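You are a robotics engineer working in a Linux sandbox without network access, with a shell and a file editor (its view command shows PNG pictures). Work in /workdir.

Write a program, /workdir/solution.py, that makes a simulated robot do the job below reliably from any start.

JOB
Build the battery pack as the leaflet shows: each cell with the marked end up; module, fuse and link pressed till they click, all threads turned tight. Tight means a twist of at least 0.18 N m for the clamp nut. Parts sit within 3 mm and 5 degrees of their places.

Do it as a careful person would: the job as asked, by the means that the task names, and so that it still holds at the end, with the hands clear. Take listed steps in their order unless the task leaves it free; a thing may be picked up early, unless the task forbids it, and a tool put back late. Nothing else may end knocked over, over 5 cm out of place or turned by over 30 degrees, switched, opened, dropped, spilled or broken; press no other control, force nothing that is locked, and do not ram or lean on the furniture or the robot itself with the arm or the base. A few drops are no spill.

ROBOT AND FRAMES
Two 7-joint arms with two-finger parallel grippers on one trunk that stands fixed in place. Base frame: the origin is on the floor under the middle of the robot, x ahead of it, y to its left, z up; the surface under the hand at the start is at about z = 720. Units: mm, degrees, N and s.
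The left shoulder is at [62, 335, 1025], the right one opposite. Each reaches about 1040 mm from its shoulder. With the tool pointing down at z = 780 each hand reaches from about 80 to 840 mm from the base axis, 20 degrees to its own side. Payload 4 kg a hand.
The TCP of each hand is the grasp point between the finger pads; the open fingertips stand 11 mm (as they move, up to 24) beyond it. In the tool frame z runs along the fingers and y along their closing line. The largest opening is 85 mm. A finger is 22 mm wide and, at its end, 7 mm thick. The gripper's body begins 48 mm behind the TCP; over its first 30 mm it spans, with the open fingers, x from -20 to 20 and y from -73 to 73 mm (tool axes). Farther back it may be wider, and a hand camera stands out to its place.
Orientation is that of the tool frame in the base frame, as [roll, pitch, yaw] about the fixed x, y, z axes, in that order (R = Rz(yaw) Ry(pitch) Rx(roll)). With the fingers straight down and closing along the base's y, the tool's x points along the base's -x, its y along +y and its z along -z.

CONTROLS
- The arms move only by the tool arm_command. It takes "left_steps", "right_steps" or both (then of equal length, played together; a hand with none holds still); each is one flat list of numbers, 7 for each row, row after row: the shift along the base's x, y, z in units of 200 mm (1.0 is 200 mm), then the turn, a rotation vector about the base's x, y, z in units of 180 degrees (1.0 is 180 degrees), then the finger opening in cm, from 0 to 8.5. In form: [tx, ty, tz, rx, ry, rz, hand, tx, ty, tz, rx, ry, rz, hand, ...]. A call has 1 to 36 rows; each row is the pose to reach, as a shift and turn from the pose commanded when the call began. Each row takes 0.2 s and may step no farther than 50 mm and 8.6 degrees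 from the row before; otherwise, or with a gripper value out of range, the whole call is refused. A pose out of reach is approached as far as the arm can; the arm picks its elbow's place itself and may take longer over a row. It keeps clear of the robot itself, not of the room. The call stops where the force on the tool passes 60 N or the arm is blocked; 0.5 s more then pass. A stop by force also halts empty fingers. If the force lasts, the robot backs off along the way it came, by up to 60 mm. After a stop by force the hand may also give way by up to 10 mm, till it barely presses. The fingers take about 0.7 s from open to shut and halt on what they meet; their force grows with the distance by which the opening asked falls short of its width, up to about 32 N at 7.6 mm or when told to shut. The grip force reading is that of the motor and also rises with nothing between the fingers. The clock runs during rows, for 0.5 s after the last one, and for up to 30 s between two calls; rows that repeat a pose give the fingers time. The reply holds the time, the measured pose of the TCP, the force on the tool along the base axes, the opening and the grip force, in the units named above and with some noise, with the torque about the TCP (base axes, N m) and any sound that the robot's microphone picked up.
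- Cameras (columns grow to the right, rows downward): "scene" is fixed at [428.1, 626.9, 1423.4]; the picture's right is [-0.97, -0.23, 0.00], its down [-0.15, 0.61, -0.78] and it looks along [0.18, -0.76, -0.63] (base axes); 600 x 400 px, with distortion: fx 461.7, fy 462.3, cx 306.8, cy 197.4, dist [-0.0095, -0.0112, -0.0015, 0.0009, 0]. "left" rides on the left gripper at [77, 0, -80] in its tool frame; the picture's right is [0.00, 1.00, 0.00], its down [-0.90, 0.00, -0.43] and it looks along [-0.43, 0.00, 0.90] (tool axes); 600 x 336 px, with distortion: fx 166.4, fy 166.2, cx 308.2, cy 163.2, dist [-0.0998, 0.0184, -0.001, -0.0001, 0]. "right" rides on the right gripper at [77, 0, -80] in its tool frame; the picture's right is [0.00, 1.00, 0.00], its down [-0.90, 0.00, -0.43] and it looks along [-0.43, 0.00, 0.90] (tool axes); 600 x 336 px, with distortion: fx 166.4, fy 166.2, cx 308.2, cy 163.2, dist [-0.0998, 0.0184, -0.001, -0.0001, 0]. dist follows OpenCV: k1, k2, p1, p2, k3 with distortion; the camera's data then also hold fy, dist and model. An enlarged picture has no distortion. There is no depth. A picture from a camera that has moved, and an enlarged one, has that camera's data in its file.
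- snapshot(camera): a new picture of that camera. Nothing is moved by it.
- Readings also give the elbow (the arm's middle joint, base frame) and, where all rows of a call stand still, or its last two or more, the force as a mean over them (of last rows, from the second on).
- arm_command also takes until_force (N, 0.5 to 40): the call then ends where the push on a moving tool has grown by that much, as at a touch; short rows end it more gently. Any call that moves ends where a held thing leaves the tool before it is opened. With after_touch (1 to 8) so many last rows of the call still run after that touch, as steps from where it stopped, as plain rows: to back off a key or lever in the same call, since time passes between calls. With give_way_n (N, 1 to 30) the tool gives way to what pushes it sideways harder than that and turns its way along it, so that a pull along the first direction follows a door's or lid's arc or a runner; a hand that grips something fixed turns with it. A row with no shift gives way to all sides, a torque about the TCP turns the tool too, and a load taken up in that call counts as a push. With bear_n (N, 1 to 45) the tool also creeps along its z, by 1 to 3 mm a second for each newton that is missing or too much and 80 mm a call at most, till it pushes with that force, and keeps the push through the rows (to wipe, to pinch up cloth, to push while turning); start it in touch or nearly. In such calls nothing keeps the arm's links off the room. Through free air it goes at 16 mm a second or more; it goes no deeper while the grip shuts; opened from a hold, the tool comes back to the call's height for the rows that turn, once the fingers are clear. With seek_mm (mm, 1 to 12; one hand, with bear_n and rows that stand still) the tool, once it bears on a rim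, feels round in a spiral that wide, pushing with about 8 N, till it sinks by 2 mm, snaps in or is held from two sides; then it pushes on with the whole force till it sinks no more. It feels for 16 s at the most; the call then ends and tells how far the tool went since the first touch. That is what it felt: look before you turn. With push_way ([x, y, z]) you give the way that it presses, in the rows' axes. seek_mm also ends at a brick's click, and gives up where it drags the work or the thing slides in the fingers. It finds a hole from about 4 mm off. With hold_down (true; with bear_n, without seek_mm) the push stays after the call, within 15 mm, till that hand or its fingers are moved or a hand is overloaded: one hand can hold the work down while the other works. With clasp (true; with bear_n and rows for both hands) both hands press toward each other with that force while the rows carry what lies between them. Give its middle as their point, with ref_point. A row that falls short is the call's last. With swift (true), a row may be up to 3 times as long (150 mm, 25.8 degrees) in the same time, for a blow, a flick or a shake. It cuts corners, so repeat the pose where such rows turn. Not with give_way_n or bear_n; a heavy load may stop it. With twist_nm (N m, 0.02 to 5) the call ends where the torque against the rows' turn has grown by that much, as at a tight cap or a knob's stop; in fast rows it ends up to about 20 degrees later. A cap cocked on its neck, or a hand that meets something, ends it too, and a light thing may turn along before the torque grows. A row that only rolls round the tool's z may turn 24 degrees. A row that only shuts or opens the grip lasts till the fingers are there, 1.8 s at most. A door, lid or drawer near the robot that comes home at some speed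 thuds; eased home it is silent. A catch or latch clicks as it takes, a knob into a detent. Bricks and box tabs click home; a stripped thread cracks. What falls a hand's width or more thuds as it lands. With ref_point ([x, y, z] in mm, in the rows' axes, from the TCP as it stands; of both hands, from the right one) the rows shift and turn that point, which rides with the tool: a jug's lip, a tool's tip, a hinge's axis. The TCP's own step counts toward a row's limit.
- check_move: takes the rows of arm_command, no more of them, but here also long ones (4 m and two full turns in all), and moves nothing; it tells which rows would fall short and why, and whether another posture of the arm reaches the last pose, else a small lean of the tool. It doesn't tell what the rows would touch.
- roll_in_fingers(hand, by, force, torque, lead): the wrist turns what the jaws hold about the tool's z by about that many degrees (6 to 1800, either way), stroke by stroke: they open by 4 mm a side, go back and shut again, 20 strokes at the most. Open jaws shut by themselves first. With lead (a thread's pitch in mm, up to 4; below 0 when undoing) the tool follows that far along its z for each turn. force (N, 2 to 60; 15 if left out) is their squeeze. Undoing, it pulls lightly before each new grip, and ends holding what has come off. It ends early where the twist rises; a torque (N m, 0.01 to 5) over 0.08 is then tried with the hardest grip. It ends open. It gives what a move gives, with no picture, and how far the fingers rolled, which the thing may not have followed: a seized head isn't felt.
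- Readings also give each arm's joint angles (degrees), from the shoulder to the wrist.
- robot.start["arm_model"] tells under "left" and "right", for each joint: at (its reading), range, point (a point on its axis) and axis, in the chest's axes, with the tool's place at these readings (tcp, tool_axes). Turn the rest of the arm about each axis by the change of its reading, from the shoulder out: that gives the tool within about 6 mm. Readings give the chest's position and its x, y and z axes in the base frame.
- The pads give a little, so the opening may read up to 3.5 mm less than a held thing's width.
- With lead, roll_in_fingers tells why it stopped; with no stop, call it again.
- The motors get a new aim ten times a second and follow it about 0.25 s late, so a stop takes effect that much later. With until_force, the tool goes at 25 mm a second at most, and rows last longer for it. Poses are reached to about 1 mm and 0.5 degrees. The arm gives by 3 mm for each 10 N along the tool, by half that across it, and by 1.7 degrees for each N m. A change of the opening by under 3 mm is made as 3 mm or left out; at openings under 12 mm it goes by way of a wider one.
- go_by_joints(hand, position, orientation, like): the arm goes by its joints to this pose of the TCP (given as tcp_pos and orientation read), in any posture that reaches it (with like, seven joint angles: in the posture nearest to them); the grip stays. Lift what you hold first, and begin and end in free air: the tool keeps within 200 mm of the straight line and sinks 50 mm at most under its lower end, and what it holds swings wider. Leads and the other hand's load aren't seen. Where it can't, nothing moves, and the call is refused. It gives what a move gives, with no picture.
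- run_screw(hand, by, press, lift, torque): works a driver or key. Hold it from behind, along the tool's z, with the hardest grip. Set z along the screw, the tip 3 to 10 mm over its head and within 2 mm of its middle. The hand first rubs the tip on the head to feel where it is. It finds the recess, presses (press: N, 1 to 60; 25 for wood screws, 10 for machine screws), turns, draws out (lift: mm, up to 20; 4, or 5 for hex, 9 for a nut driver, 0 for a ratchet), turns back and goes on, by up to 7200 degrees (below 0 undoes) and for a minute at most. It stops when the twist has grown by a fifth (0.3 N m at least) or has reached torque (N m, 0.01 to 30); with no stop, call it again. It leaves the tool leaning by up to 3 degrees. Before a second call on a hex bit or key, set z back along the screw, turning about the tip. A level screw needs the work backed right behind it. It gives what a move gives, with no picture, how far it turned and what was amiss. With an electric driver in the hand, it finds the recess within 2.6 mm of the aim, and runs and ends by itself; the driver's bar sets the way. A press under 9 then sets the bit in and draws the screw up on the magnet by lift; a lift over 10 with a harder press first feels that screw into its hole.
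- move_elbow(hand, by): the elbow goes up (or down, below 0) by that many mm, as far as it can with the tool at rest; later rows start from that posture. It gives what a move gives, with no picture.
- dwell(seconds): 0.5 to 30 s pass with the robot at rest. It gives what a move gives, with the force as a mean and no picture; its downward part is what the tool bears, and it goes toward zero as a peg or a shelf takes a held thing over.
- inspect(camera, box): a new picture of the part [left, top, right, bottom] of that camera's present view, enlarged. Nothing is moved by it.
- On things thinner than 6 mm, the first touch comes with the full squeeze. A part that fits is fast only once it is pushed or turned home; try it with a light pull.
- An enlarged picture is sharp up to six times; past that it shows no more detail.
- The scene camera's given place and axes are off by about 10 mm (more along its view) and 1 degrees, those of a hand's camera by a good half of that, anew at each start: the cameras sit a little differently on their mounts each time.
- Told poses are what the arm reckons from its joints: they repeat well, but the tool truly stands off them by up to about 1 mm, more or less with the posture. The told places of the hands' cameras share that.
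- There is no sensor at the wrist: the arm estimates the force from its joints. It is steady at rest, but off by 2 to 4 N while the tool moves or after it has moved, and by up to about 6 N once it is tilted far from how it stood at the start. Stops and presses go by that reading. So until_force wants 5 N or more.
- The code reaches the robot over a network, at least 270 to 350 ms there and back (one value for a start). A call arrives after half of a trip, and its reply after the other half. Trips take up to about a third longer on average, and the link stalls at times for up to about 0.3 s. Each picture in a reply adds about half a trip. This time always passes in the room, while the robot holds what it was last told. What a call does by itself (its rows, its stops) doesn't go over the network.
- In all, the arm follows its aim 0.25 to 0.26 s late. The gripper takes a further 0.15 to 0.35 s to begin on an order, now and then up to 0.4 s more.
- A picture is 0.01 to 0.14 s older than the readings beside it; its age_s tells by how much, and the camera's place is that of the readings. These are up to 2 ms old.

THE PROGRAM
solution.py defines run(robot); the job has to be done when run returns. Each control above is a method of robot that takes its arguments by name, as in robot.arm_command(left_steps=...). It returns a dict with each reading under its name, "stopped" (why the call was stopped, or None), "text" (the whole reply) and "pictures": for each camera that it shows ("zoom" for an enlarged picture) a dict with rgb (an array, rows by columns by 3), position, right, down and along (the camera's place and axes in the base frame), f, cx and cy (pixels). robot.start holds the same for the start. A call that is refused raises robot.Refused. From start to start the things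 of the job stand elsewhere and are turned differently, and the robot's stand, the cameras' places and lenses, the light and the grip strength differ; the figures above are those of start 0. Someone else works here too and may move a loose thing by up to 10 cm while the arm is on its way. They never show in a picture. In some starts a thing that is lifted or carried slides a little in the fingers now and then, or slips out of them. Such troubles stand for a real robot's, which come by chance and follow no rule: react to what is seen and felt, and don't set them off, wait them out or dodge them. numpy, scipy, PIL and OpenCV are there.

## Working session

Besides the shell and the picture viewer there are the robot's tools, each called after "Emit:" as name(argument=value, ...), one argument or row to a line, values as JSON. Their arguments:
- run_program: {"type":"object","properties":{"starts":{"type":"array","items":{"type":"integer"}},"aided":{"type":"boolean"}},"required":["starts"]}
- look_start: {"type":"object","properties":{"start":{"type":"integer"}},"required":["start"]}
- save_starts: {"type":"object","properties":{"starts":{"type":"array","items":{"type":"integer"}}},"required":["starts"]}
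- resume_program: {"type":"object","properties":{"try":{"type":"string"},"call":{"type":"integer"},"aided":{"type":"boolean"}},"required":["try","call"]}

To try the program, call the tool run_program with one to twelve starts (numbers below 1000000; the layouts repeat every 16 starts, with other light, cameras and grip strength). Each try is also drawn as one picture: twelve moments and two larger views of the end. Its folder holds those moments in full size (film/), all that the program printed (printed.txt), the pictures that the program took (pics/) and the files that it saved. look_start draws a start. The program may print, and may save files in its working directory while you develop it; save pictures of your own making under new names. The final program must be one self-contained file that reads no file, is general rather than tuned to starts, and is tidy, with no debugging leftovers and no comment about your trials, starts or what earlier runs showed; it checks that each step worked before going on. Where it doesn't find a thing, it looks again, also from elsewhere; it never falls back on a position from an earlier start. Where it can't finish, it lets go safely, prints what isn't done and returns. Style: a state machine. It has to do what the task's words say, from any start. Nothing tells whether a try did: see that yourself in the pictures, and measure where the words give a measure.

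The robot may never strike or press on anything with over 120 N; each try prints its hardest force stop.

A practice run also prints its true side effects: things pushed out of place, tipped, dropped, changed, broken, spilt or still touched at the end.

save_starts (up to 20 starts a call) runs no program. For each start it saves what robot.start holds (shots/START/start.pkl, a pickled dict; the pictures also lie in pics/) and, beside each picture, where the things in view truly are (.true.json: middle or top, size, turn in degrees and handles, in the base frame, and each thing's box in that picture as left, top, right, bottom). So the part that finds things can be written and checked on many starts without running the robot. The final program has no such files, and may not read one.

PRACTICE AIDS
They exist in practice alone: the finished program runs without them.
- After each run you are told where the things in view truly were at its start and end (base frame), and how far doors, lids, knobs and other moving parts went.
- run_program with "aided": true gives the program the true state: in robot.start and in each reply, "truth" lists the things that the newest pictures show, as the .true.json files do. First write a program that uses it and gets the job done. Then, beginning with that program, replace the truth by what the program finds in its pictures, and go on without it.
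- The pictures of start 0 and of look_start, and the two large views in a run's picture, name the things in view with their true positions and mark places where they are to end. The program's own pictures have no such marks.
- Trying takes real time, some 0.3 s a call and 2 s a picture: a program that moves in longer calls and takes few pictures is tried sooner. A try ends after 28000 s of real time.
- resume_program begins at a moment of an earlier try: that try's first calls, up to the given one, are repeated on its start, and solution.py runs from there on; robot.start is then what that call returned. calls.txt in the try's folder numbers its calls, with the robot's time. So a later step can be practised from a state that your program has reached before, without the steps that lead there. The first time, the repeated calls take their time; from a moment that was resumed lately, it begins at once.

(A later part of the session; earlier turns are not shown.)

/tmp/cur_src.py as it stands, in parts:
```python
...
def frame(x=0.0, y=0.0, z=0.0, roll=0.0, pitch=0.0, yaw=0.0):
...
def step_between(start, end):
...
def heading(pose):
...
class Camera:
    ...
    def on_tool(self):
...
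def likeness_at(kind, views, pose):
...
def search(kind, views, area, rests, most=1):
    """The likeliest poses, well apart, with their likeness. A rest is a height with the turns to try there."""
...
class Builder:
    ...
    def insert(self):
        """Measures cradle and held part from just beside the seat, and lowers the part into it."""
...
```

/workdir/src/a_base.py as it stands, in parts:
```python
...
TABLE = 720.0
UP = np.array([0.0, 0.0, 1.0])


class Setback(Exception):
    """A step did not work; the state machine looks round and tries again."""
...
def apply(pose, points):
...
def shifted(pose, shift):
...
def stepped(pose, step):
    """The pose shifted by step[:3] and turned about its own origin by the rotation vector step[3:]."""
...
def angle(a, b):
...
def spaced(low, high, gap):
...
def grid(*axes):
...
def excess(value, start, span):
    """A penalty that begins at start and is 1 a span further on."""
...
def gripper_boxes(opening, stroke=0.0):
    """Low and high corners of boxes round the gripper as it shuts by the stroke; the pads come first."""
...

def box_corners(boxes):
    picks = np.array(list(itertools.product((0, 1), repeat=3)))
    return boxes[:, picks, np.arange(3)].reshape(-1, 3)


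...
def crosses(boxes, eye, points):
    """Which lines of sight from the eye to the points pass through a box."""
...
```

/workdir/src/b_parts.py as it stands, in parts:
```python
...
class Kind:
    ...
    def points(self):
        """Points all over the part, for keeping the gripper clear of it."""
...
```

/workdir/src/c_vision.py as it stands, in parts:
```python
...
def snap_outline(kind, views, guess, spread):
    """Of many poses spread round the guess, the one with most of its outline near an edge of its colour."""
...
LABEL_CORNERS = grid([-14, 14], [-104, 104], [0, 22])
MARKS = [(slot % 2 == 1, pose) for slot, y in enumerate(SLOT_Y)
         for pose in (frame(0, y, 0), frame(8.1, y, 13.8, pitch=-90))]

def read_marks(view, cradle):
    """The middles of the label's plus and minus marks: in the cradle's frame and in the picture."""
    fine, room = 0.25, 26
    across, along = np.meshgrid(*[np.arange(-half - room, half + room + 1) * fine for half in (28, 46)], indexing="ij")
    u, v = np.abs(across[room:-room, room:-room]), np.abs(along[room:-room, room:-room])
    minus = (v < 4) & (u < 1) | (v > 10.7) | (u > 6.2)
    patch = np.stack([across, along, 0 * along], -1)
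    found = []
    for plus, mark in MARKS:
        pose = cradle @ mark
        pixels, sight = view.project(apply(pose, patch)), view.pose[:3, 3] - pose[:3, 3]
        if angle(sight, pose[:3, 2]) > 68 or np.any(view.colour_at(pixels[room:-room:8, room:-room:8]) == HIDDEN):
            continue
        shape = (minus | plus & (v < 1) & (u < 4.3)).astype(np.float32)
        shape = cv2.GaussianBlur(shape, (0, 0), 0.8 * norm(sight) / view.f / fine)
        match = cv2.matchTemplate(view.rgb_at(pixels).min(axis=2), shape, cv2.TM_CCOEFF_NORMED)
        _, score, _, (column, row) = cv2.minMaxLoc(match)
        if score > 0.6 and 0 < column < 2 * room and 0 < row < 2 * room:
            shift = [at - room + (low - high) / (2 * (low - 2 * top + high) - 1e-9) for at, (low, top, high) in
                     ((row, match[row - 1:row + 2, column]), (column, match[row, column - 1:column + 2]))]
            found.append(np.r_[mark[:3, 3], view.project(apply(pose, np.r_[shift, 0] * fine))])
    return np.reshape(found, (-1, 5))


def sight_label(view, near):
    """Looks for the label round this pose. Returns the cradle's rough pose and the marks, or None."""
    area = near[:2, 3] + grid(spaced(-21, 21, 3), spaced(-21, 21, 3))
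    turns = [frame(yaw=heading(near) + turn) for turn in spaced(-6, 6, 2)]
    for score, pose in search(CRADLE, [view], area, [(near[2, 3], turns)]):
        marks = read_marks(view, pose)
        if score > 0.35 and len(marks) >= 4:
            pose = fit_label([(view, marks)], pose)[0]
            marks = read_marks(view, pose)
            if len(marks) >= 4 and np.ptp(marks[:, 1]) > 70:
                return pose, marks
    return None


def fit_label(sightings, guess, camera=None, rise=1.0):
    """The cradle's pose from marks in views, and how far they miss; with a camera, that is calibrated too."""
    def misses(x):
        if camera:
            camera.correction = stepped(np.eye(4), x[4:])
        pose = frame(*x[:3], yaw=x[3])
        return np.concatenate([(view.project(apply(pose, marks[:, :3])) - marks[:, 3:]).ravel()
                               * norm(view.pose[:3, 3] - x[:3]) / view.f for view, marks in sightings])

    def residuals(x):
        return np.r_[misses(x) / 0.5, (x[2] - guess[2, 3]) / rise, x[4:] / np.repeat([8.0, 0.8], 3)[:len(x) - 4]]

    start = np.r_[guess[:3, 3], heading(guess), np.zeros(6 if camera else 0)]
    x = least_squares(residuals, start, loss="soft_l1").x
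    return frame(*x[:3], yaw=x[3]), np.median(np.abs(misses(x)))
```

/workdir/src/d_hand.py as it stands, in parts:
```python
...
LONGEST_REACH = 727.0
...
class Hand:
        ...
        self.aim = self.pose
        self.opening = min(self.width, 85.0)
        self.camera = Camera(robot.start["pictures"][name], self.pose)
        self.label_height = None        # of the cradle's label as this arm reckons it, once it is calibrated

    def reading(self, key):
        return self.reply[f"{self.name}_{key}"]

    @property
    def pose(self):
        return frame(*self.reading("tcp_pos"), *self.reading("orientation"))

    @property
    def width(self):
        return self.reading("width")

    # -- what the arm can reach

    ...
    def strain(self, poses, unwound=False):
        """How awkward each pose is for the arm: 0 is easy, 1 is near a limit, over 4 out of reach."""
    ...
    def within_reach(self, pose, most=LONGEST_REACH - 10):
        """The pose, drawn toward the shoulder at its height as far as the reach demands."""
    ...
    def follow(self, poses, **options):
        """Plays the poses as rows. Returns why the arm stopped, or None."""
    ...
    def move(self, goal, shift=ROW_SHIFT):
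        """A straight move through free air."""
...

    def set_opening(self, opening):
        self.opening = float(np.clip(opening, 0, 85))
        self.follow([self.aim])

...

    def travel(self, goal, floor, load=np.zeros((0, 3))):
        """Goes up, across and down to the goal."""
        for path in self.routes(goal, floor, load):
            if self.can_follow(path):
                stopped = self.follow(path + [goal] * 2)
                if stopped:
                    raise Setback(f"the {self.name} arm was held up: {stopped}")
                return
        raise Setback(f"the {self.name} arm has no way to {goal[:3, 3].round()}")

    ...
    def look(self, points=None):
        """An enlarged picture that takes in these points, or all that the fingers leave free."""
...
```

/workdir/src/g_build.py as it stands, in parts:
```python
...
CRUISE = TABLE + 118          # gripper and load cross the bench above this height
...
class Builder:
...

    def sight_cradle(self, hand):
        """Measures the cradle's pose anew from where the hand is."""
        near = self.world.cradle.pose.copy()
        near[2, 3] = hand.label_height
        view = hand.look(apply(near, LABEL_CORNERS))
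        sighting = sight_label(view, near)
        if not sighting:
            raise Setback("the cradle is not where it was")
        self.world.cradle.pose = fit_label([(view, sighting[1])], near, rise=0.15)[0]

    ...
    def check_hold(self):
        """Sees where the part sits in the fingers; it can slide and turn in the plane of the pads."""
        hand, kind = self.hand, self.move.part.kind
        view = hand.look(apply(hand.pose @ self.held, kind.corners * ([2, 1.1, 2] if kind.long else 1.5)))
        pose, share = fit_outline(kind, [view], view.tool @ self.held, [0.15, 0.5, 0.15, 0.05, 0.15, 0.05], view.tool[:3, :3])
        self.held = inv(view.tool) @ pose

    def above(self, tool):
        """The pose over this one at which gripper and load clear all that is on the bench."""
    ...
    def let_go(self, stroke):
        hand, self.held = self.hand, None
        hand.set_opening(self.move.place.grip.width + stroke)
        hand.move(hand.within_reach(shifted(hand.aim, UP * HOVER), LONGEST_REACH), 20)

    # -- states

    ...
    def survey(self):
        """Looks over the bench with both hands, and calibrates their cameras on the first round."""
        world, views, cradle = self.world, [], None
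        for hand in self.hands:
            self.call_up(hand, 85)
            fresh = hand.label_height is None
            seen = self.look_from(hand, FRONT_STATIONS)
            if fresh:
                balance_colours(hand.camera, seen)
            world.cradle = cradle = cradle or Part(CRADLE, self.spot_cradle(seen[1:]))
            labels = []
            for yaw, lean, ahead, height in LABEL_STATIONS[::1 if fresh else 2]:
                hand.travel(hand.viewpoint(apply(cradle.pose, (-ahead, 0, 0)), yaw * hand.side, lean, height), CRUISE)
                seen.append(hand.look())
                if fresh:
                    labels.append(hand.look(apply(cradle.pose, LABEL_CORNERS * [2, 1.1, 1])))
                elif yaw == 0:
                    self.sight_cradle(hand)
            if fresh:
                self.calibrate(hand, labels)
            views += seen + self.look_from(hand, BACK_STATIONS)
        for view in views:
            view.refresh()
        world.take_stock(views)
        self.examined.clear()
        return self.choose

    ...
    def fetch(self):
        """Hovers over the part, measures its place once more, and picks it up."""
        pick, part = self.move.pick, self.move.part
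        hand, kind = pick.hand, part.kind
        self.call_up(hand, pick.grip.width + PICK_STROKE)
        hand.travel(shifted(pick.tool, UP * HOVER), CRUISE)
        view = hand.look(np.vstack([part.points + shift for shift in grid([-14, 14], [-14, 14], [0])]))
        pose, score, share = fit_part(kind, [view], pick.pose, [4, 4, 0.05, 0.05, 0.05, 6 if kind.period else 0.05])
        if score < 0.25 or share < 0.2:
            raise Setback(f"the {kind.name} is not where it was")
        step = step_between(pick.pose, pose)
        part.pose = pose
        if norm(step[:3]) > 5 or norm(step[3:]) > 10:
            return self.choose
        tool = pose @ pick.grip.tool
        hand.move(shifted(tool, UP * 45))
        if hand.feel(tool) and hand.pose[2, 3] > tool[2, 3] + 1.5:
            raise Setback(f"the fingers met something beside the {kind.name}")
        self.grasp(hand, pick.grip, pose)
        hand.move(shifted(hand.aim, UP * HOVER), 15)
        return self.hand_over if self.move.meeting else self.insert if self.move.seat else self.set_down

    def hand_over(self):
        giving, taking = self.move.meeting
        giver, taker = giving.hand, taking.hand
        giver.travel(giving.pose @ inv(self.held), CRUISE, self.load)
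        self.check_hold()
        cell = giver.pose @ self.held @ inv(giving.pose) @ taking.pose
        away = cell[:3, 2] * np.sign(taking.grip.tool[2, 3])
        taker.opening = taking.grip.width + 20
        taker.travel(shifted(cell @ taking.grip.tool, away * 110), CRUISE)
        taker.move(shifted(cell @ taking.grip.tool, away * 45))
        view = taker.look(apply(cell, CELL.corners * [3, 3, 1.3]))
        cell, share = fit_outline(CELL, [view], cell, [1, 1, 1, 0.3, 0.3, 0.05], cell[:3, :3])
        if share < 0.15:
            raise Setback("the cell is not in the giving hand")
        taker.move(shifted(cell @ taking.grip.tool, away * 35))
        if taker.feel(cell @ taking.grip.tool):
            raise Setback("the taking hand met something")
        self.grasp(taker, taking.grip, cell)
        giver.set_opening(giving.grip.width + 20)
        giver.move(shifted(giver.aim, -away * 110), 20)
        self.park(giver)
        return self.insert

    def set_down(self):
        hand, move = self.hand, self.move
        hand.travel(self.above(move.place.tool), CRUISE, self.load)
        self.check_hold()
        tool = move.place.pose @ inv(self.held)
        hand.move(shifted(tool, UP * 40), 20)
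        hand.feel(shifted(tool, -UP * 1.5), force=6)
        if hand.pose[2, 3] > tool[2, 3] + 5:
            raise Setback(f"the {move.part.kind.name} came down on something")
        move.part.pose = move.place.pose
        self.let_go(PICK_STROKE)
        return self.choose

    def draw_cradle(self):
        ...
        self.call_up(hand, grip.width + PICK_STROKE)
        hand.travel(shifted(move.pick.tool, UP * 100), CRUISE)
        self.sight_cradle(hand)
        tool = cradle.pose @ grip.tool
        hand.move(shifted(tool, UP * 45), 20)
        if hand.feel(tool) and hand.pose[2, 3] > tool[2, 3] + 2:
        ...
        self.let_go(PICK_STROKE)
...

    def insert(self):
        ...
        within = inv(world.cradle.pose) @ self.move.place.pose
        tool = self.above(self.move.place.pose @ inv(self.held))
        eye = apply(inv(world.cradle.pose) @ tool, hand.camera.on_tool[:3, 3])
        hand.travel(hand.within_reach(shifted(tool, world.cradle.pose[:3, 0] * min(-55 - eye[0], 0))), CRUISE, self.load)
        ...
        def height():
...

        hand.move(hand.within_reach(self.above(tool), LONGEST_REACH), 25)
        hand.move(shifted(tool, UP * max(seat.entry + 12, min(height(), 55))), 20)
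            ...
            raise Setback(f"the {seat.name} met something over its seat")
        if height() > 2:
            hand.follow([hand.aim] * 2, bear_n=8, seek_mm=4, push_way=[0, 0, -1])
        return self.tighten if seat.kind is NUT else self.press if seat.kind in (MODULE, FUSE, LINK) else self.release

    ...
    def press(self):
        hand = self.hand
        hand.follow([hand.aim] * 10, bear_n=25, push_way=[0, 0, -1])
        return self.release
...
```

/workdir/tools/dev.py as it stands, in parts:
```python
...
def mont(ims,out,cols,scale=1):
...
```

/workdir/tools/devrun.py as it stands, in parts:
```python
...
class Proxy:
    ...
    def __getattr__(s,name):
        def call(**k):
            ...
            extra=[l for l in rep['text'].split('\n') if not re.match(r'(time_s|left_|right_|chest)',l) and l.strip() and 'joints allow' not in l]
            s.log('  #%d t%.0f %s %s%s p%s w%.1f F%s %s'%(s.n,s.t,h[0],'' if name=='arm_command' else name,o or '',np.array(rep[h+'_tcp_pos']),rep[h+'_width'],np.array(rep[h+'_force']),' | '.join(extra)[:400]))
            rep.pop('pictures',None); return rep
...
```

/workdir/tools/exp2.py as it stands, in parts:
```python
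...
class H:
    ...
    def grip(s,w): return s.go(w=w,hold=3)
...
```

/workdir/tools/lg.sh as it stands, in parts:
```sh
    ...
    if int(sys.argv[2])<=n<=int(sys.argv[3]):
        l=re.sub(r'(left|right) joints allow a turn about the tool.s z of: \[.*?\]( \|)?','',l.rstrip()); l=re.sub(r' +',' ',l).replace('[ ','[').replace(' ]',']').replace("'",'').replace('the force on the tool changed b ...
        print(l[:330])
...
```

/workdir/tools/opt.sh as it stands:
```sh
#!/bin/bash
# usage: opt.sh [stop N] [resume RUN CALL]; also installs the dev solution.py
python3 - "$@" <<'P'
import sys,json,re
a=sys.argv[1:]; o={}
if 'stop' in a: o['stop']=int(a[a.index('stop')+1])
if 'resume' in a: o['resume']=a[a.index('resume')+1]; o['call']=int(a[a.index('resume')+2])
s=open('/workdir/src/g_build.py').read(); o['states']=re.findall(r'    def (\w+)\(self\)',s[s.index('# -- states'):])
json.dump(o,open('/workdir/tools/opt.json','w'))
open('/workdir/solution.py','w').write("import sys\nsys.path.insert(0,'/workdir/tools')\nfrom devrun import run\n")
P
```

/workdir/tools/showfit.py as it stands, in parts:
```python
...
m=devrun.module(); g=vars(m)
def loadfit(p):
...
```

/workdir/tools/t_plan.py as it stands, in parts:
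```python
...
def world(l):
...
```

View /tmp/fit.png

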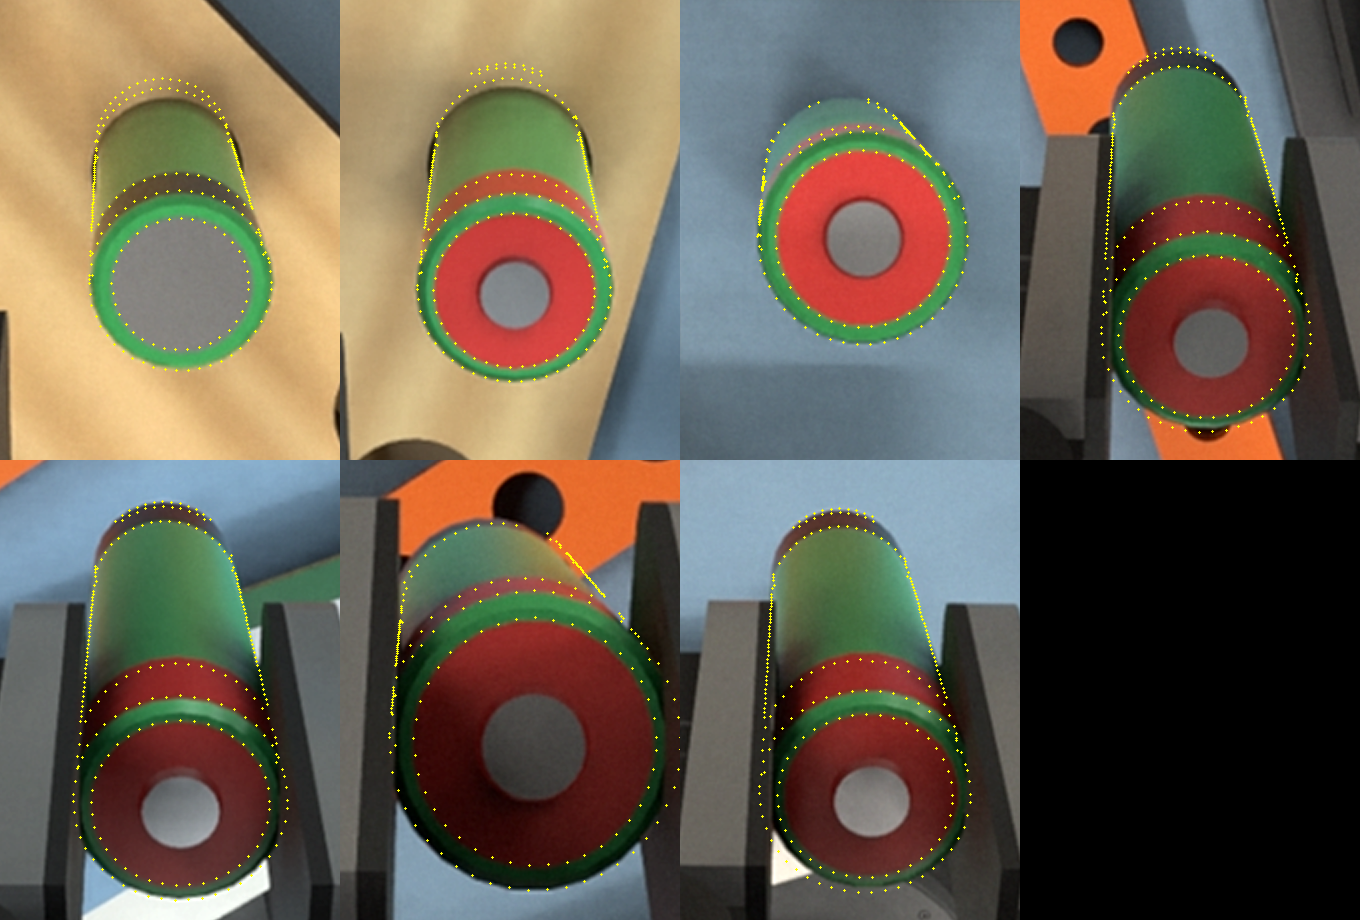

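```bash
cd /workdir; python3 - <<'E'
p='src/c_vision.py'; s=open(p).read()
s=s.replace('''

def read_marks(view, cradle):''','''MARK_CORNERS = np.vstack([apply(pose, grid([-6, 6], [-12, 12], [0])) for _, pose in MARKS])
ROW_BOX = np.array([[(8.5, -116, 0), (36, 116, 70)]])


def readable_marks(camera, tool, boxes):
    """How much of the label shows past the boxes from this tool pose in the cradle's frame: 0 to 8."""
    eye = tool @ camera.on_tool
    local = apply(inv(eye), MARK_CORNERS)
    clear = (np.all(np.abs(local[:, :2]) < (1.2, 0.85) * local[:, 2:], axis=1)
             & ~crosses(boxes, camera.on_tool[:3, 3], apply(inv(tool), MARK_CORNERS))
             & ~crosses(ROW_BOX, eye[:3, 3], MARK_CORNERS))
    facing = [angle(eye[:3, 3] - pose[:3, 3], pose[:3, 2]) < 60 for _, pose in MARKS]
    return (clear.reshape(-1, 4).all(axis=1) & facing).reshape(-1, 2).any(axis=1).sum()


def read_marks(view, cradle):''')
open(p,'w').write(s)
p='src/g_build.py'; s=open(p).read()
a=s.index('    def sight_cradle(self'); b=s.index('    @property\n    def load')
s=s[:a]+'''    def sight_cradle(self, hand, tool, load=NO_LOAD):
        """Measures the cradle's pose anew, from near this tool pose where the fingers leave the label in view."""
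        near = self.world.cradle.pose.copy()
        near[2, 3] = hand.label_height
        boxes = np.vstack([gripper_boxes(max(hand.opening, hand.width)), bounds(load)])
        steps = grid(spaced(-160, 40, 40), spaced(-120, 120, 40), [0], [0], [0], spaced(-80, 80, 40))
        poses = np.array([hand.within_reach(stepped(tool, step)) for step in steps])
        marks = np.array([readable_marks(hand.camera, inv(near) @ pose, boxes) for pose in poses])
        costs = excess(-marks, -7, 1.5) + hand.strain(poses) + norm(steps / ([120] * 5 + [25]), axis=1)
        hand.travel(poses[np.argmin(costs)], CRUISE, load)
        view = hand.look(apply(near, LABEL_CORNERS))
        sighting = sight_label(view, near)
        if not sighting:
            raise Setback("the cradle is not where it was")
        self.world.cradle.pose = fit_label([(view, sighting[1])], near, rise=0.15)[0]

'''+s[b:]
s=s.replace('''                elif yaw == 0:
                    self.sight_cradle(hand)
''','''                elif yaw == 0:
                    self.sight_cradle(hand, hand.aim)
''')
s=s.replace('''        hand.travel(shifted(move.pick.tool, UP * 100), CRUISE)
        self.sight_cradle(hand)
        tool = cradle.pose @ grip.tool
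''','''        self.sight_cradle(hand, shifted(move.pick.tool, UP * 130))
        tool = cradle.pose @ grip.tool
        hand.travel(shifted(tool, UP * 90), CRUISE)
''').replace('''        self.let_go(PICK_STROKE)
        self.sight_cradle(hand)
''','''        self.let_go(PICK_STROKE)
        self.sight_cradle(hand, shifted(hand.aim, UP * 70))
''')
a=s.index('        tool = self.above(self.move.place.pose @ inv(self.held))\n        eye'); b=s.index('        self.check_hold()\n        tool = world.cradle.pose @ within')
s=s[:a]+'        self.sight_cradle(hand, self.above(self.move.place.pose @ inv(self.held)), self.load)\n'+s[b:]
s=s.replace("hand.move(hand.within_reach(self.above(tool), LONGEST_REACH), 25)","hand.travel(hand.within_reach(self.above(tool), LONGEST_REACH), CRUISE - 8, self.load)")
s=s.replace("[0.15, 0.5, 0.15, 0.05, 0.15, 0.05]","[1.2, 0.6, 0.7, 0.05, 0.15, 0.05]")
open(p,'w').write(s)
p='src/a_base.py'; s=open(p).read()
s=s.replace('''def box_corners(boxes):''','''def bounds(points):
    """The box round the points as a list of one box, or of none."""
    return np.array([[points.min(axis=0), points.max(axis=0)]]) if len(points) else np.zeros((0, 2, 3))


def box_corners(boxes):''').replace('''UP = np.array([0.0, 0.0, 1.0])
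''','''UP = np.array([0.0, 0.0, 1.0])
NO_LOAD = np.zeros((0, 3))
''')
open(p,'w').write(s)
p='src/d_hand.py'; s=open(p).read()
s=s.replace('load=np.zeros((0, 3))','load=NO_LOAD')
open(p,'w').write(s)
E
tools/opt.sh
```

```text
(no output)
```

Emit:
run_program(
  starts=[3,2,6],
  aided=true,
)

```text
start 3: the program ran to its end; ended at 301 s after 164 calls; force stops 0; side effects: bp cell5 is still touched; picture: runs/017_start3/film.png
truly, at the start (base frame, mm): pack cradle middle [667.0, -118.0, 765.0], turned -94.0 degrees; pack cell middle [515.0, 192.0, 752.0], turned 98.0 degrees; pack cell middle [720.0, 234.0, 752.0], turned 165.0 degrees; pack cell middle [615.0, 173.0, 758.0], turned -90.0 degrees; pack cell middle [665.0, 173.0, 758.0], turned -90.0 degrees; pack cell middle [560.0, 204.0, 752.0], turned -67.0 degrees; pack cell middle [665.0, 127.0, 758.0], turned -90.0 degrees; pack cell middle [599.0, 39.0, 752.0], turned 169.0 degrees; pack cell middle [729.0, 66.0, 752.0], turned -22.0 degrees; cell clamp middle [585.0, -100.0, 726.0], turned -90.0 degrees; contact strip middle [514.0, -54.0, 738.0], turned 77.0 degrees; clamp nut middle [538.0, -366.0, 727.0], turned 120.0 degrees; clamp nut middle [732.0, -376.0, 727.0], turned 13.0 degrees; guard module middle [517.0, -296.0, 729.0], turned -166.0 degrees; pack fuse middle [580.0, -298.0, 724.0], turned 38.0 degrees; arming link middle [716.0, -488.0, 726.0], turned 43.0 degrees
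truly, at the end (base frame, mm): pack cradle middle [665.0, -118.0, 765.0], turned -93.0 degrees; pack cell middle [687.0, -84.0, 764.0], turned -159.0 degrees; pack cell middle [720.0, 234.0, 752.0], turned 165.0 degrees; pack cell middle [683.0, -179.0, 764.0], turned -152.0 degrees; pack cell middle [665.0, 173.0, 758.0], turned -90.0 degrees; pack cell middle [560.0, 204.0, 752.0], turned -67.0 degrees; pack cell middle [566.0, -99.0, 864.0], turned -47.0 degrees; pack cell middle [689.0, -36.0, 764.0], turned 178.0 degrees; pack cell middle [685.0, -131.0, 764.0], turned -54.0 degrees; cell clamp middle [585.0, -100.0, 726.0], turned -90.0 degrees; contact strip middle [514.0, -54.0, 738.0], turned 77.0 degrees; clamp nut middle [538.0, -366.0, 727.0], turned 120.0 degrees; clamp nut middle [732.0, -376.0, 727.0], turned 13.0 degrees; guard module middle [517.0, -296.0, 729.0], turned -166.0 degrees; pack fuse middle [580.0, -298.0, 724.0], turned 38.0 degrees; arming link middle [716.0, -488.0, 726.0], turned 43.0 degrees
Setback in insert: the cradle is not where it was

start 2: the program ran to its end; ended at 213 s after 125 calls; force stops 0; side effects: bp cell4 is still touched; picture: runs/017_start2/film.png
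truly, at the start (base frame, mm): pack cradle middle [740.0, 0.0, 765.0], turned -90.0 degrees; pack cell middle [635.0, 364.0, 752.0], turned 20.0 degrees; pack cell middle [775.0, 344.0, 752.0], turned 59.0 degrees; pack cell middle [561.0, 203.0, 752.0], turned 141.0 degrees; pack cell middle [715.0, 273.0, 758.0], turned -90.0 degrees; pack cell middle [603.0, 262.0, 752.0], turned -129.0 degrees; pack cell middle [715.0, 227.0, 758.0], turned -90.0 degrees; pack cell middle [568.0, 160.0, 752.0], turned 141.0 degrees; pack cell middle [773.0, 165.0, 752.0], turned -95.0 degrees; cell clamp middle [650.0, -5.0, 726.0], turned -95.0 degrees; contact strip middle [547.0, 7.0, 738.0], turned -86.0 degrees; clamp nut middle [626.0, -210.0, 727.0], turned -107.0 degrees; clamp nut middle [533.0, -215.0, 727.0], turned 153.0 degrees; guard module middle [628.0, -338.0, 729.0], turned -96.0 degrees; pack fuse middle [702.0, -377.0, 724.0], turned -12.0 degrees; arming link middle [765.0, -219.0, 726.0], turned 128.0 degrees
truly, at the end (base frame, mm): pack cradle middle [740.0, 2.0, 765.0], turned -90.0 degrees; pack cell middle [635.0, 364.0, 752.0], turned 20.0 degrees; pack cell middle [775.0, 344.0, 752.0], turned 59.0 degrees; pack cell middle [760.0, 38.0, 764.0], turned -145.0 degrees; pack cell middle [715.0, 273.0, 758.0], turned -90.0 degrees; pack cell middle [762.0, -12.0, 864.0], turned -54.0 degrees; pack cell middle [715.0, 227.0, 758.0], turned -90.0 degrees; pack cell middle [760.0, 86.0, 764.0], turned 126.0 degrees; pack cell middle [773.0, 165.0, 752.0], turned -95.0 degrees; cell clamp middle [650.0, -5.0, 726.0], turned -95.0 degrees; contact strip middle [547.0, 7.0, 738.0], turned -86.0 degrees; clamp nut middle [626.0, -210.0, 727.0], turned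 -107.0 degrees; clamp nut middle [533.0, -215.0, 727.0], turned 153.0 degrees; guard module middle [628.0, -338.0, 729.0], turned -96.0 degrees; pack fuse middle [702.0, -377.0, 724.0], turned -12.0 degrees; arming link middle [765.0, -219.0, 726.0], turned 128.0 degrees
Setback in insert: the cradle is not where it was

start 6: the program ran to its end; ended at 154 s after 88 calls; force stops 0; side effects: bp cell4 is still touched; picture: runs/017_start6/film.png
truly, at the start (base frame, mm): pack cradle middle [731.0, 85.0, 765.0], turned -89.0 degrees; pack cell middle [559.0, 329.0, 752.0], turned -148.0 degrees; pack cell middle [776.0, 438.0, 752.0], turned -122.0 degrees; pack cell middle [581.0, 419.0, 752.0], turned -151.0 degrees; pack cell middle [711.0, 353.0, 758.0], turned -91.0 degrees; pack cell middle [602.0, 317.0, 752.0], turned 117.0 degrees; pack cell middle [710.0, 307.0, 758.0], turned -91.0 degrees; pack cell middle [547.0, 258.0, 752.0], turned 81.0 degrees; pack cell middle [778.0, 244.0, 752.0], turned -109.0 degrees; cell clamp middle [635.0, 100.0, 726.0], turned -90.0 degrees; contact strip middle [569.0, 113.0, 734.0], turned -116.0 degrees; clamp nut middle [759.0, -270.0, 727.0], turned 168.0 degrees; clamp nut middle [642.0, -124.0, 727.0], turned 84.0 degrees; guard module middle [616.0, -57.0, 729.0], turned 38.0 degrees; pack fuse middle [554.0, -58.0, 724.0], turned -21.0 degrees; arming link middle [594.0, -194.0, 726.0], turned 25.0 degrees
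truly, at the end (base frame, mm): pack cradle middle [731.0, 85.0, 765.0], turned -89.0 degrees; pack cell middle [559.0, 329.0, 752.0], turned -148.0 degrees; pack cell middle [776.0, 438.0, 752.0], turned -122.0 degrees; pack cell middle [581.0, 419.0, 752.0], turned -151.0 degrees; pack cell middle [711.0, 353.0, 758.0], turned -91.0 degrees; pack cell middle [710.0, 172.0, 865.0], turned 103.0 degrees; pack cell middle [710.0, 307.0, 758.0], turned -91.0 degrees; pack cell middle [547.0, 258.0, 752.0], turned 81.0 degrees; pack cell middle [778.0, 244.0, 752.0], turned -109.0 degrees; cell clamp middle [635.0, 100.0, 726.0], turned -90.0 degrees; contact strip middle [569.0, 113.0, 734.0], turned -116.0 degrees; clamp nut middle [759.0, -270.0, 727.0], turned 168.0 degrees; clamp nut middle [642.0, -124.0, 727.0], turned 84.0 degrees; guard module middle [616.0, -57.0, 729.0], turned 38.0 degrees; pack fuse middle [554.0, -58.0, 724.0], turned -21.0 degrees; arming link middle [594.0, -194.0, 726.0], turned 25.0 degrees
Setback in insert: the cradle is not where it was
```

```bash
cd /workdir; for r in 3 2 6; do grep -h "label\|seek\|FETCH" runs/017_start$r/log.txt | tail -n +11 | cut -c1-200; done; cat > /tmp/t3.py <<'E'
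import sys,time; sys.path.insert(0,'/workdir/tools')
from showfit import *
ims=[]
for p in sorted(glob.glob('/workdir/runs/017*/fits/*_label.pkl')):
    d=loadfit(p); v=d['views'][0]; near=d['near']
    area=near[:2,3]+m.grid(m.spaced(-21,21,3),m.spaced(-21,21,3)); turns=[m.frame(yaw=m.heading(near)+t) for t in m.spaced(-6,6,2)]
    f=m.search(m.CRADLE,[v],area,[(near[2,3],turns)])
    print(p[-28:],[(round(s,2),m.step_between(near,q)[[0,1,5]],len(m.read_marks(v,q))) for s,q in f],len(m.read_marks(v,near)),m.likeness_at(m.CRADLE,[v],near),m.readable_marks(v.camera,m.inv(near)@v.tool,m.gripper_boxes(20)))
    ims+=[v.rgb,dev.PAL[v.colours]]
dev.mont(ims,'/tmp/fit.png',4,0.75)
E
python3 /tmp/t3.py
```

```text
FETCH #76 t93 cell>cell 1 (plus up) [598.36  38.43 752.38] r-15/-120:0.0 r-15/-108:0.2
  label (6, array([ 0.81, -0.28, -0.1 , -0.02]))
  #93 t167 r {'bear_n': 8, 'seek_mm': 4} p[689.8 -41.8 798. ] w18.5 F[ 5.1 -2.7  6.5] the right tool went since the first touch: [-2.3, -4.2, -1.1]
FETCH #95 t170 cell>cell 3 (plus up) [513.73 189.55 752.37] l-15/45:0.0 l-15/146:0.3
  label (8, array([-2.64, -4.06,  0.23,  1.23]))
  #114 t211 l {'bear_n': 8, 'seek_mm': 4} p[683.8 -81.6 798.7] w17.8 F[0.  0.3 2.2] the left tool went since the first touch: [-2.8, 5.1, -24.1] | stopped in row 2 (left hand): it sank and bears again
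FETCH #116 t214 cell>cell 5 (plus up) [727.98  66.95 752.27] r-30/179:0.1 r-30/147:0.0
  label (8, array([-0.73,  3.31, -0.21,  0.  ]))
FETCH #136 t253 cell>cell 7 (plus up) [613.26 172.26 758.37] r-15/-135:0.6 r-15/162:0.0
  label (8, array([-0.09,  0.29, -0.21,  0.04]))
FETCH #154 t285 cell>cell 2 (minus up) [663.63 127.03 758.59] r-15/-135:0.3 r-15/-92:0.4
  label None
FETCH #76 t93 cell>cell 1 (plus up) [569.65 160.28 752.57] r-45/-89:0.2 r-45/-105:0.7
  label (16, array([-0.76, -0.88, -0.24,  0.08]))
FETCH #94 t153 cell>cell 3 (plus up) [562.78 203.75 752.53] l-15/75:0.0 l-15/149:0.3
  label (5, array([0.62, 1.85, 0.08, 0.45]))
  #113 t193 l {'bear_n': 8, 'seek_mm': 4} p[757.3  40.9 799.4] w18.5 F[-0.3 -0.7  1.2] the left tool went since the first touch: [-2.9, 3.9, -24.0] | stopped in row 2 (left hand): it sank and bears ag
FETCH #115 t196 cell>cell 5 (plus up) [603.98 262.65 752.53] l-30/105:0.0 l-30/-179:0.1
  label None
FETCH #76 t99 cell>cell 1 (plus up) [602.14 314.1  752.52] l-15/-104:0.0 l-15/-119:0.8
  label None
17_start2/fits/106_label.pkl [(np.float64(0.66), array([0., 3., 0.]), 5)] 5 0.6416179625921601 0
17_start2/fits/125_label.pkl [(np.float64(0.68), array([-3.,  3., -2.]), 0)] 2 0.674392318856187 0
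17_start3/fits/164_label.pkl [(np.float64(0.6), array([ 0., -6.,  0.]), 0)] 13 0.5922009782682268 7
017_start3/fits/86_label.pkl [(np.float64(0.83), array([ 0.,  0., -0.]), 6)] 6 0.8261782120548672 6
017_start6/fits/88_label.pkl [(np.float64(0.69), array([ 0., -3.,  0.]), 1)] 2 0.5647557726512333 0
```

View /tmp/fit.png

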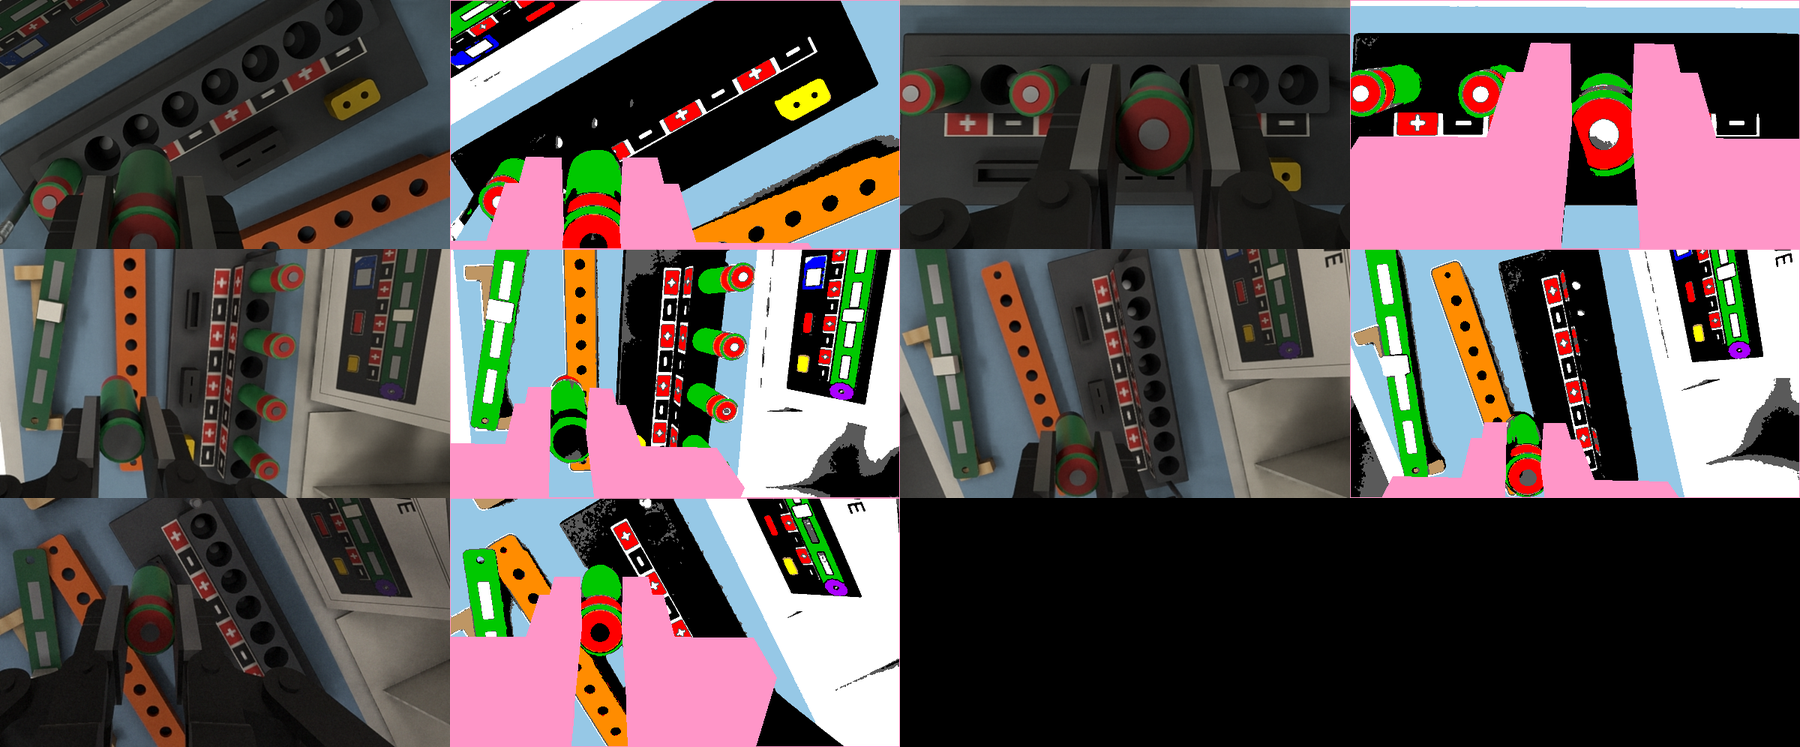

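```bash
cd /workdir; tools/lg.sh 017_start3 76 116; tools/lg.sh 017_start2 94 115
```

```text
CHOOSE #76 t93
FETCH #76 t93 cell>cell 1 (plus up) [598.36 38.43 752.38] r-15/-120:0.0 r-15/-108:0.2
 #78 t127 r p[596.2 35.6 847.2] w27.6 F[0.2 0.3 -0.2]
 fit 79_p1 fetch cell step [1.63 0.07 -0. -0. 0. -0.] [0.46 0.73] err [0.99 -0.5 0.38] tilt 0.0/0
 #80 t129 r p[598.3 36.8 832.2] w27.6 F[0.1 -0.4 0.2]
 #81 t132 r {uf8} p[598.4 36.5 787.2] w27.6 F[-0.1 1.6 -0.4]
 #82 t133 r p[598.4 36.6 787.5] w18.5 F[-0.1 1.5 -0.2]
 #83 t135 r p[597.3 36.5 847.2] w18.5 F[0.4 1.6 -1.8]
INSERT #83 t135
 #85 t138 r p[611.2 -117.8 899.3] w18.5 F[0.1 0.6 0.8]
 label (6, array([0.81, -0.28, -0.1 , -0.02]))
 fit 87_o1 check_hold cell step [-0.58 0.18 0.38 0.01 -0.03 0.] [0.77] err [0.98 -0.76 -1.14] tilt 0.1/1
 #89 t142 r p[691.8 -37.5 899.3] w18.5 F[-0.2 1.9 -1.]
 #90 t143 r p[692.5 -37.4 854.2] w18.5 F[1.1 1.3 -0.6]
 #91 t146 r {uf8} p[692.6 -37.4 824.9] w18.5 F[-0.4 0.1 0.7]
 #92 t148 r {uf7} p[692.4 -38.3 820.3] w18.5 F[0.6 0.8 0.6] stopped in row 8 (right hand): TOUCH; the commanded pose now lies on the rows line, as far along as the tool got
 #93 t167 r {bear_n: 8, seek_mm: 4} p[689.8 -41.8 798.] w18.5 F[5.1 -2.7 6.5] the right tool went since the first touch: [-2.3, -4.2, -1.1]
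RELEASE #93 t167
 #94 t169 r p[689.8 -41.6 797.9] w24.8 F[0.3 0. -0.6]
 #95 t170 r p[683.9 -39.4 849.8] w24.8 F[-0.4 0.6 -0.3]
CHOOSE #95 t170
FETCH #95 t170 cell>cell 3 (plus up) [513.73 189.55 752.37] l-15/45:0.0 l-15/146:0.3
 #97 t176 r p[399. -519.6 1019.8] w24.8 F[0.8 1.4 0.1]
 #99 t181 l p[515.7 190.7 847.3] w27.6 F[-1. 0. 0.7]
 fit 100_p2 fetch cell step [2.36 2.46 0. -0. -0. -0.] [0.48 0.83] err [1.09 0.01 0.37] tilt 0.0/0
 #101 t183 l p[517.9 193. 832.1] w27.6 F[-1.6 0.2 0.3]
 #102 t185 l {uf8} p[517.7 193.7 786.9] w27.6 F[-0.4 -0.3 1.7]
 #103 t187 l p[518.2 193.6 787.] w18.5 F[-0.9 -0.2 1.2]
 #104 t188 l p[518.1 193.4 847.7] w18.5 F[-0.9 -0.5 -1.4]
INSERT #104 t188
 #106 t193 l p[608.9 -83.4 899.] w17.8 F[-0.4 1.1 0.9]
 label (8, array([-2.64, -4.06, 0.23, 1.23]))
 fit 108_o2 check_hold cell step [-0.25 0.79 -0.06 -0. -0.01 -0.] [0.56] err [0.55 -1.07 -0.31] tilt 0.2/1
 #110 t197 l p[685.5 -86. 898.8] w17.8 F[-1.4 0.3 0.6]
 #111 t198 l p[686.1 -86.6 855.6] w17.8 F[-0.4 0.4 0.3]
 #112 t201 l {uf8} p[685.9 -86.6 826.3] w17.8 F[-1.1 0.3 2.2]
 #113 t203 l {uf7} p[686.3 -86.7 823.1] w17.8 F[0. 0.3 3.4] stopped in row 8 (left hand): TOUCH; the commanded pose now lies on the rows line, as far along as the tool got
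 #114 t211 l {bear_n: 8, seek_mm: 4} p[683.8 -81.6 798.7] w17.8 F[0. 0.3 2.2] the left tool went since the first touch: [-2.8, 5.1, -24.1] | stopped in row 2 (left hand): it sank and bears again, or is held from two sides; the commanded pose is now the measured one
RELEASE #114 t211
 #115 t212 l p[683.8 -81.7 798.6] w24.8 F[0.1 0.4 2.]
 #116 t214 l p[684.2 -81.7 859.4] w24.8 F[-0.8 -0.2 0.2]
CHOOSE #116 t214
FETCH #116 t214 cell>cell 5 (plus up) [727.98 66.95 752.27] r-30/179:0.1 r-30/147:0.0
 #94 t153 r p[758.1 73.7 854.4] w24.8 F[1.1 2. 0.8]
CHOOSE #94 t153
FETCH #94 t153 cell>cell 3 (plus up) [562.78 203.75 752.53] l-15/75:0.0 l-15/149:0.3
 #96 t160 r p[399.5 -521.2 1019.6] w24.8 F[1.3 2.1 0.5]
 #98 t164 l p[563.3 205.8 847.3] w27.6 F[-0.2 -0.9 1.2]
 fit 99_p2 fetch cell step [-0.37 0.95 -0. 0. 0. -0.] [0.46 0.83] err [1.41 1.7 0.53] tilt 0.0/0
 #100 t166 l p[562.9 207.2 832.3] w27.6 F[-1.2 -0.9 1.6]
 #101 t169 l {uf8} p[563.5 206.8 787.1] w27.6 F[-0.7 -1.8 3.1]
 #102 t170 l p[563.3 206.9 787.3] w18.5 F[-1.1 -1.9 3.5]
 #103 t172 l p[562.8 206.7 847.6] w18.5 F[0.5 -1.2 1.4]
INSERT #103 t172
 #105 t176 l p[758.8 34.3 898.9] w18.5 F[-0.7 -0.3 -0.3]
 label (5, array([0.62, 1.85, 0.08, 0.45]))
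 fit 107_o2 check_hold cell step [-0.45 0.78 0.05 -0.01 -0.01 -0.] [0.66] err [0.77 1.58 0.88] tilt 0.2/1
 #109 t180 l p[760. 37.3 899.5] w18.5 F[-1.2 0.5 -0.6]
 #110 t181 l p[760. 37.1 855.8] w18.5 F[-0.6 1. -0.5]
 #111 t183 l {uf8} p[759.8 37.2 826.3] w18.5 F[-0.5 -0.4 1.]
 #112 t186 l {uf7} p[760. 37. 823.3] w18.5 F[-0.8 0.2 1.8] stopped in row 8 (left hand): TOUCH; the commanded pose now lies on the rows line, as far along as the tool got
 #113 t193 l {bear_n: 8, seek_mm: 4} p[757.3 40.9 799.4] w18.5 F[-0.3 -0.7 1.2] the left tool went since the first touch: [-2.9, 3.9, -24.0] | stopped in row 2 (left hand): it sank and bears again, or is held from two sides; the commanded pose is now the measured one
RELEASE #113 t193
 #114 t195 l p[757.4 40.9 799.4] w24.1 F[-0.1 -0.5 0.7]
 #115 t196 l p[757.3 40.9 859.2] w24.1 F[-0.1 0.1 2.2]
CHOOSE #115 t196
FETCH #115 t196 cell>cell 5 (plus up) [603.98 262.65 752.53] l-30/105:0.0 l-30/-179:0.1
```

```bash
cd /workdir; python3 - <<'E'
p='src/c_vision.py'; s=open(p).read()
a=s.index('def sight_label('); b=s.index('def fit_label(')
s=s[:a]+'''def sight_label(view, near):
    """Looks for the label round this pose. Returns the cradle's rough pose and the marks, or None."""
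    area = near[:2, 3] + grid(spaced(-21, 21, 3), spaced(-21, 21, 3))
    turns = [frame(yaw=heading(near) + turn) for turn in spaced(-6, 6, 2)]
    found = [pose for score, pose in search(CRADLE, [view], area, [(near[2, 3], turns)]) if score > 0.35]
    found += [snap_outline(CRADLE, [view], pose, np.diag([3, 4, 0, 0, 0, 1.5])) for pose in found]
    marks, pose = max(((read_marks(view, pose), pose) for pose in [near] + found), key=lambda pair: len(pair[0]))
    if len(marks) < 3:
        return None
    pose = fit_label([(view, marks)], pose)[0]
    marks = read_marks(view, pose)
    return (pose, marks) if len(marks) >= 4 and np.ptp(marks[:, 1]) > 70 else None


'''+s[b:]
open(p,'w').write(s)
p='src/g_build.py'; s=open(p).read()
s=s.replace("np.vstack([gripper_boxes(max(hand.opening, hand.width)), bounds(load)])","np.vstack([gripper_boxes(max(hand.opening, hand.width))[:11], bounds(load)])")
s=s.replace("LONGEST_REACH), 20)\n\n    # -- states","LONGEST_REACH), 8)\n\n    # -- states").replace("hand.move(shifted(hand.aim, UP * HOVER), 15)","hand.move(shifted(hand.aim, UP * HOVER), 10)")
s=s.replace('''        if height() > 2:
            hand.follow([hand.aim] * 2, bear_n=8, seek_mm=4, push_way=[0, 0, -1])
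''','''        if height() > 2.5:
            hand.bear(9, 2)
        if height() > seat.entry - 3:
            hand.bear(9, 0.4, seek_mm=4)
''').replace("hand.follow([hand.aim] * 10, bear_n=25, push_way=[0, 0, -1])","hand.bear(25, 2)")
open(p,'w').write(s)
p='src/d_hand.py'; s=open(p).read()
s=s.replace('''    def set_opening(self''','''    def bear(self, force, seconds, **options):
        """Pushes straight down with this force."""
        return self.follow([self.aim] * round(seconds * 5), bear_n=force, push_way=[0, 0, -1], **options)

    def set_opening(self''')
open(p,'w').write(s)
p='tools/devrun.py'; s=open(p).read()
s=s.replace("""F%s %s'%(s.n""","""F%s j%s %s'%(s.n""").replace("np.array(rep[h+'_force']),' | '","np.array(rep[h+'_force']).round().astype(int),np.array(rep[h+'_joint angles'])[[2,4,5,6]].round().astype(int),' | '")
open(p,'w').write(s)
E
sed -i "s/\.replace('until_force: ','uf')/.replace('until_force: ','uf'); l=re.sub(r'; the commanded pose[^|]*','',l); l=re.sub(r'stopped in row (\\\\d+) \\\\(\\\\w+ hand\\\\)',r'STOP\\\\1',l)/" tools/lg.sh; tail -5 tools/lg.sh; python3 - <<'E'
import sys,time; sys.path.insert(0,'/workdir/tools')
from showfit import *
for p in sorted(glob.glob('/workdir/runs/017*/fits/*_label.pkl')):
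    d=loadfit(p); v=d['views'][0]; near=d['near']
    for off in(0,9,-15):
        r=m.sight_label(v,m.shifted(near,[off/2,off,0])); print(r and (len(r[1]),m.step_between(near,r[0])[[0,1,5]]),end=' ')
    print(m.readable_marks(v.camera,m.inv(near)@v.tool,m.gripper_boxes(20)[:11]))
E
tools/opt.sh
```

```text
    if k: n=int(k.group(1))
    if int(sys.argv[2])<=n<=int(sys.argv[3]):
        l=re.sub(r'(left|right) joints allow a turn about the tool.s z of: \[.*?\]( \|)?','',l.rstrip()); l=re.sub(r' +',' ',l).replace('[ ','[').replace(' ]',']').replace("'",'').replace('the force on the tool changed by as much as was asked','TOUCH').replace('until_force: ','uf'); l=re.sub(r'; the commanded pose[^|]*','',l); l=re.sub(r'stopped in row (\d+) \(\w+ hand\)',r'STOP\1',l)
        print(l[:330])
P
(5, array([0.62, 1.85, 0.45])) (5, array([0.62, 1.85, 0.45])) (5, array([0.62, 1.85, 0.45])) 0
None None None 0
(13, array([ 1.38,  0.96, -0.06])) (13, array([ 1.38,  0.97, -0.06])) (13, array([ 1.38,  0.97, -0.06])) 7
(6, array([ 0.81, -0.28, -0.02])) (6, array([ 0.81, -0.28, -0.02])) (6, array([ 0.81, -0.28, -0.02])) 6
None None None 3
```

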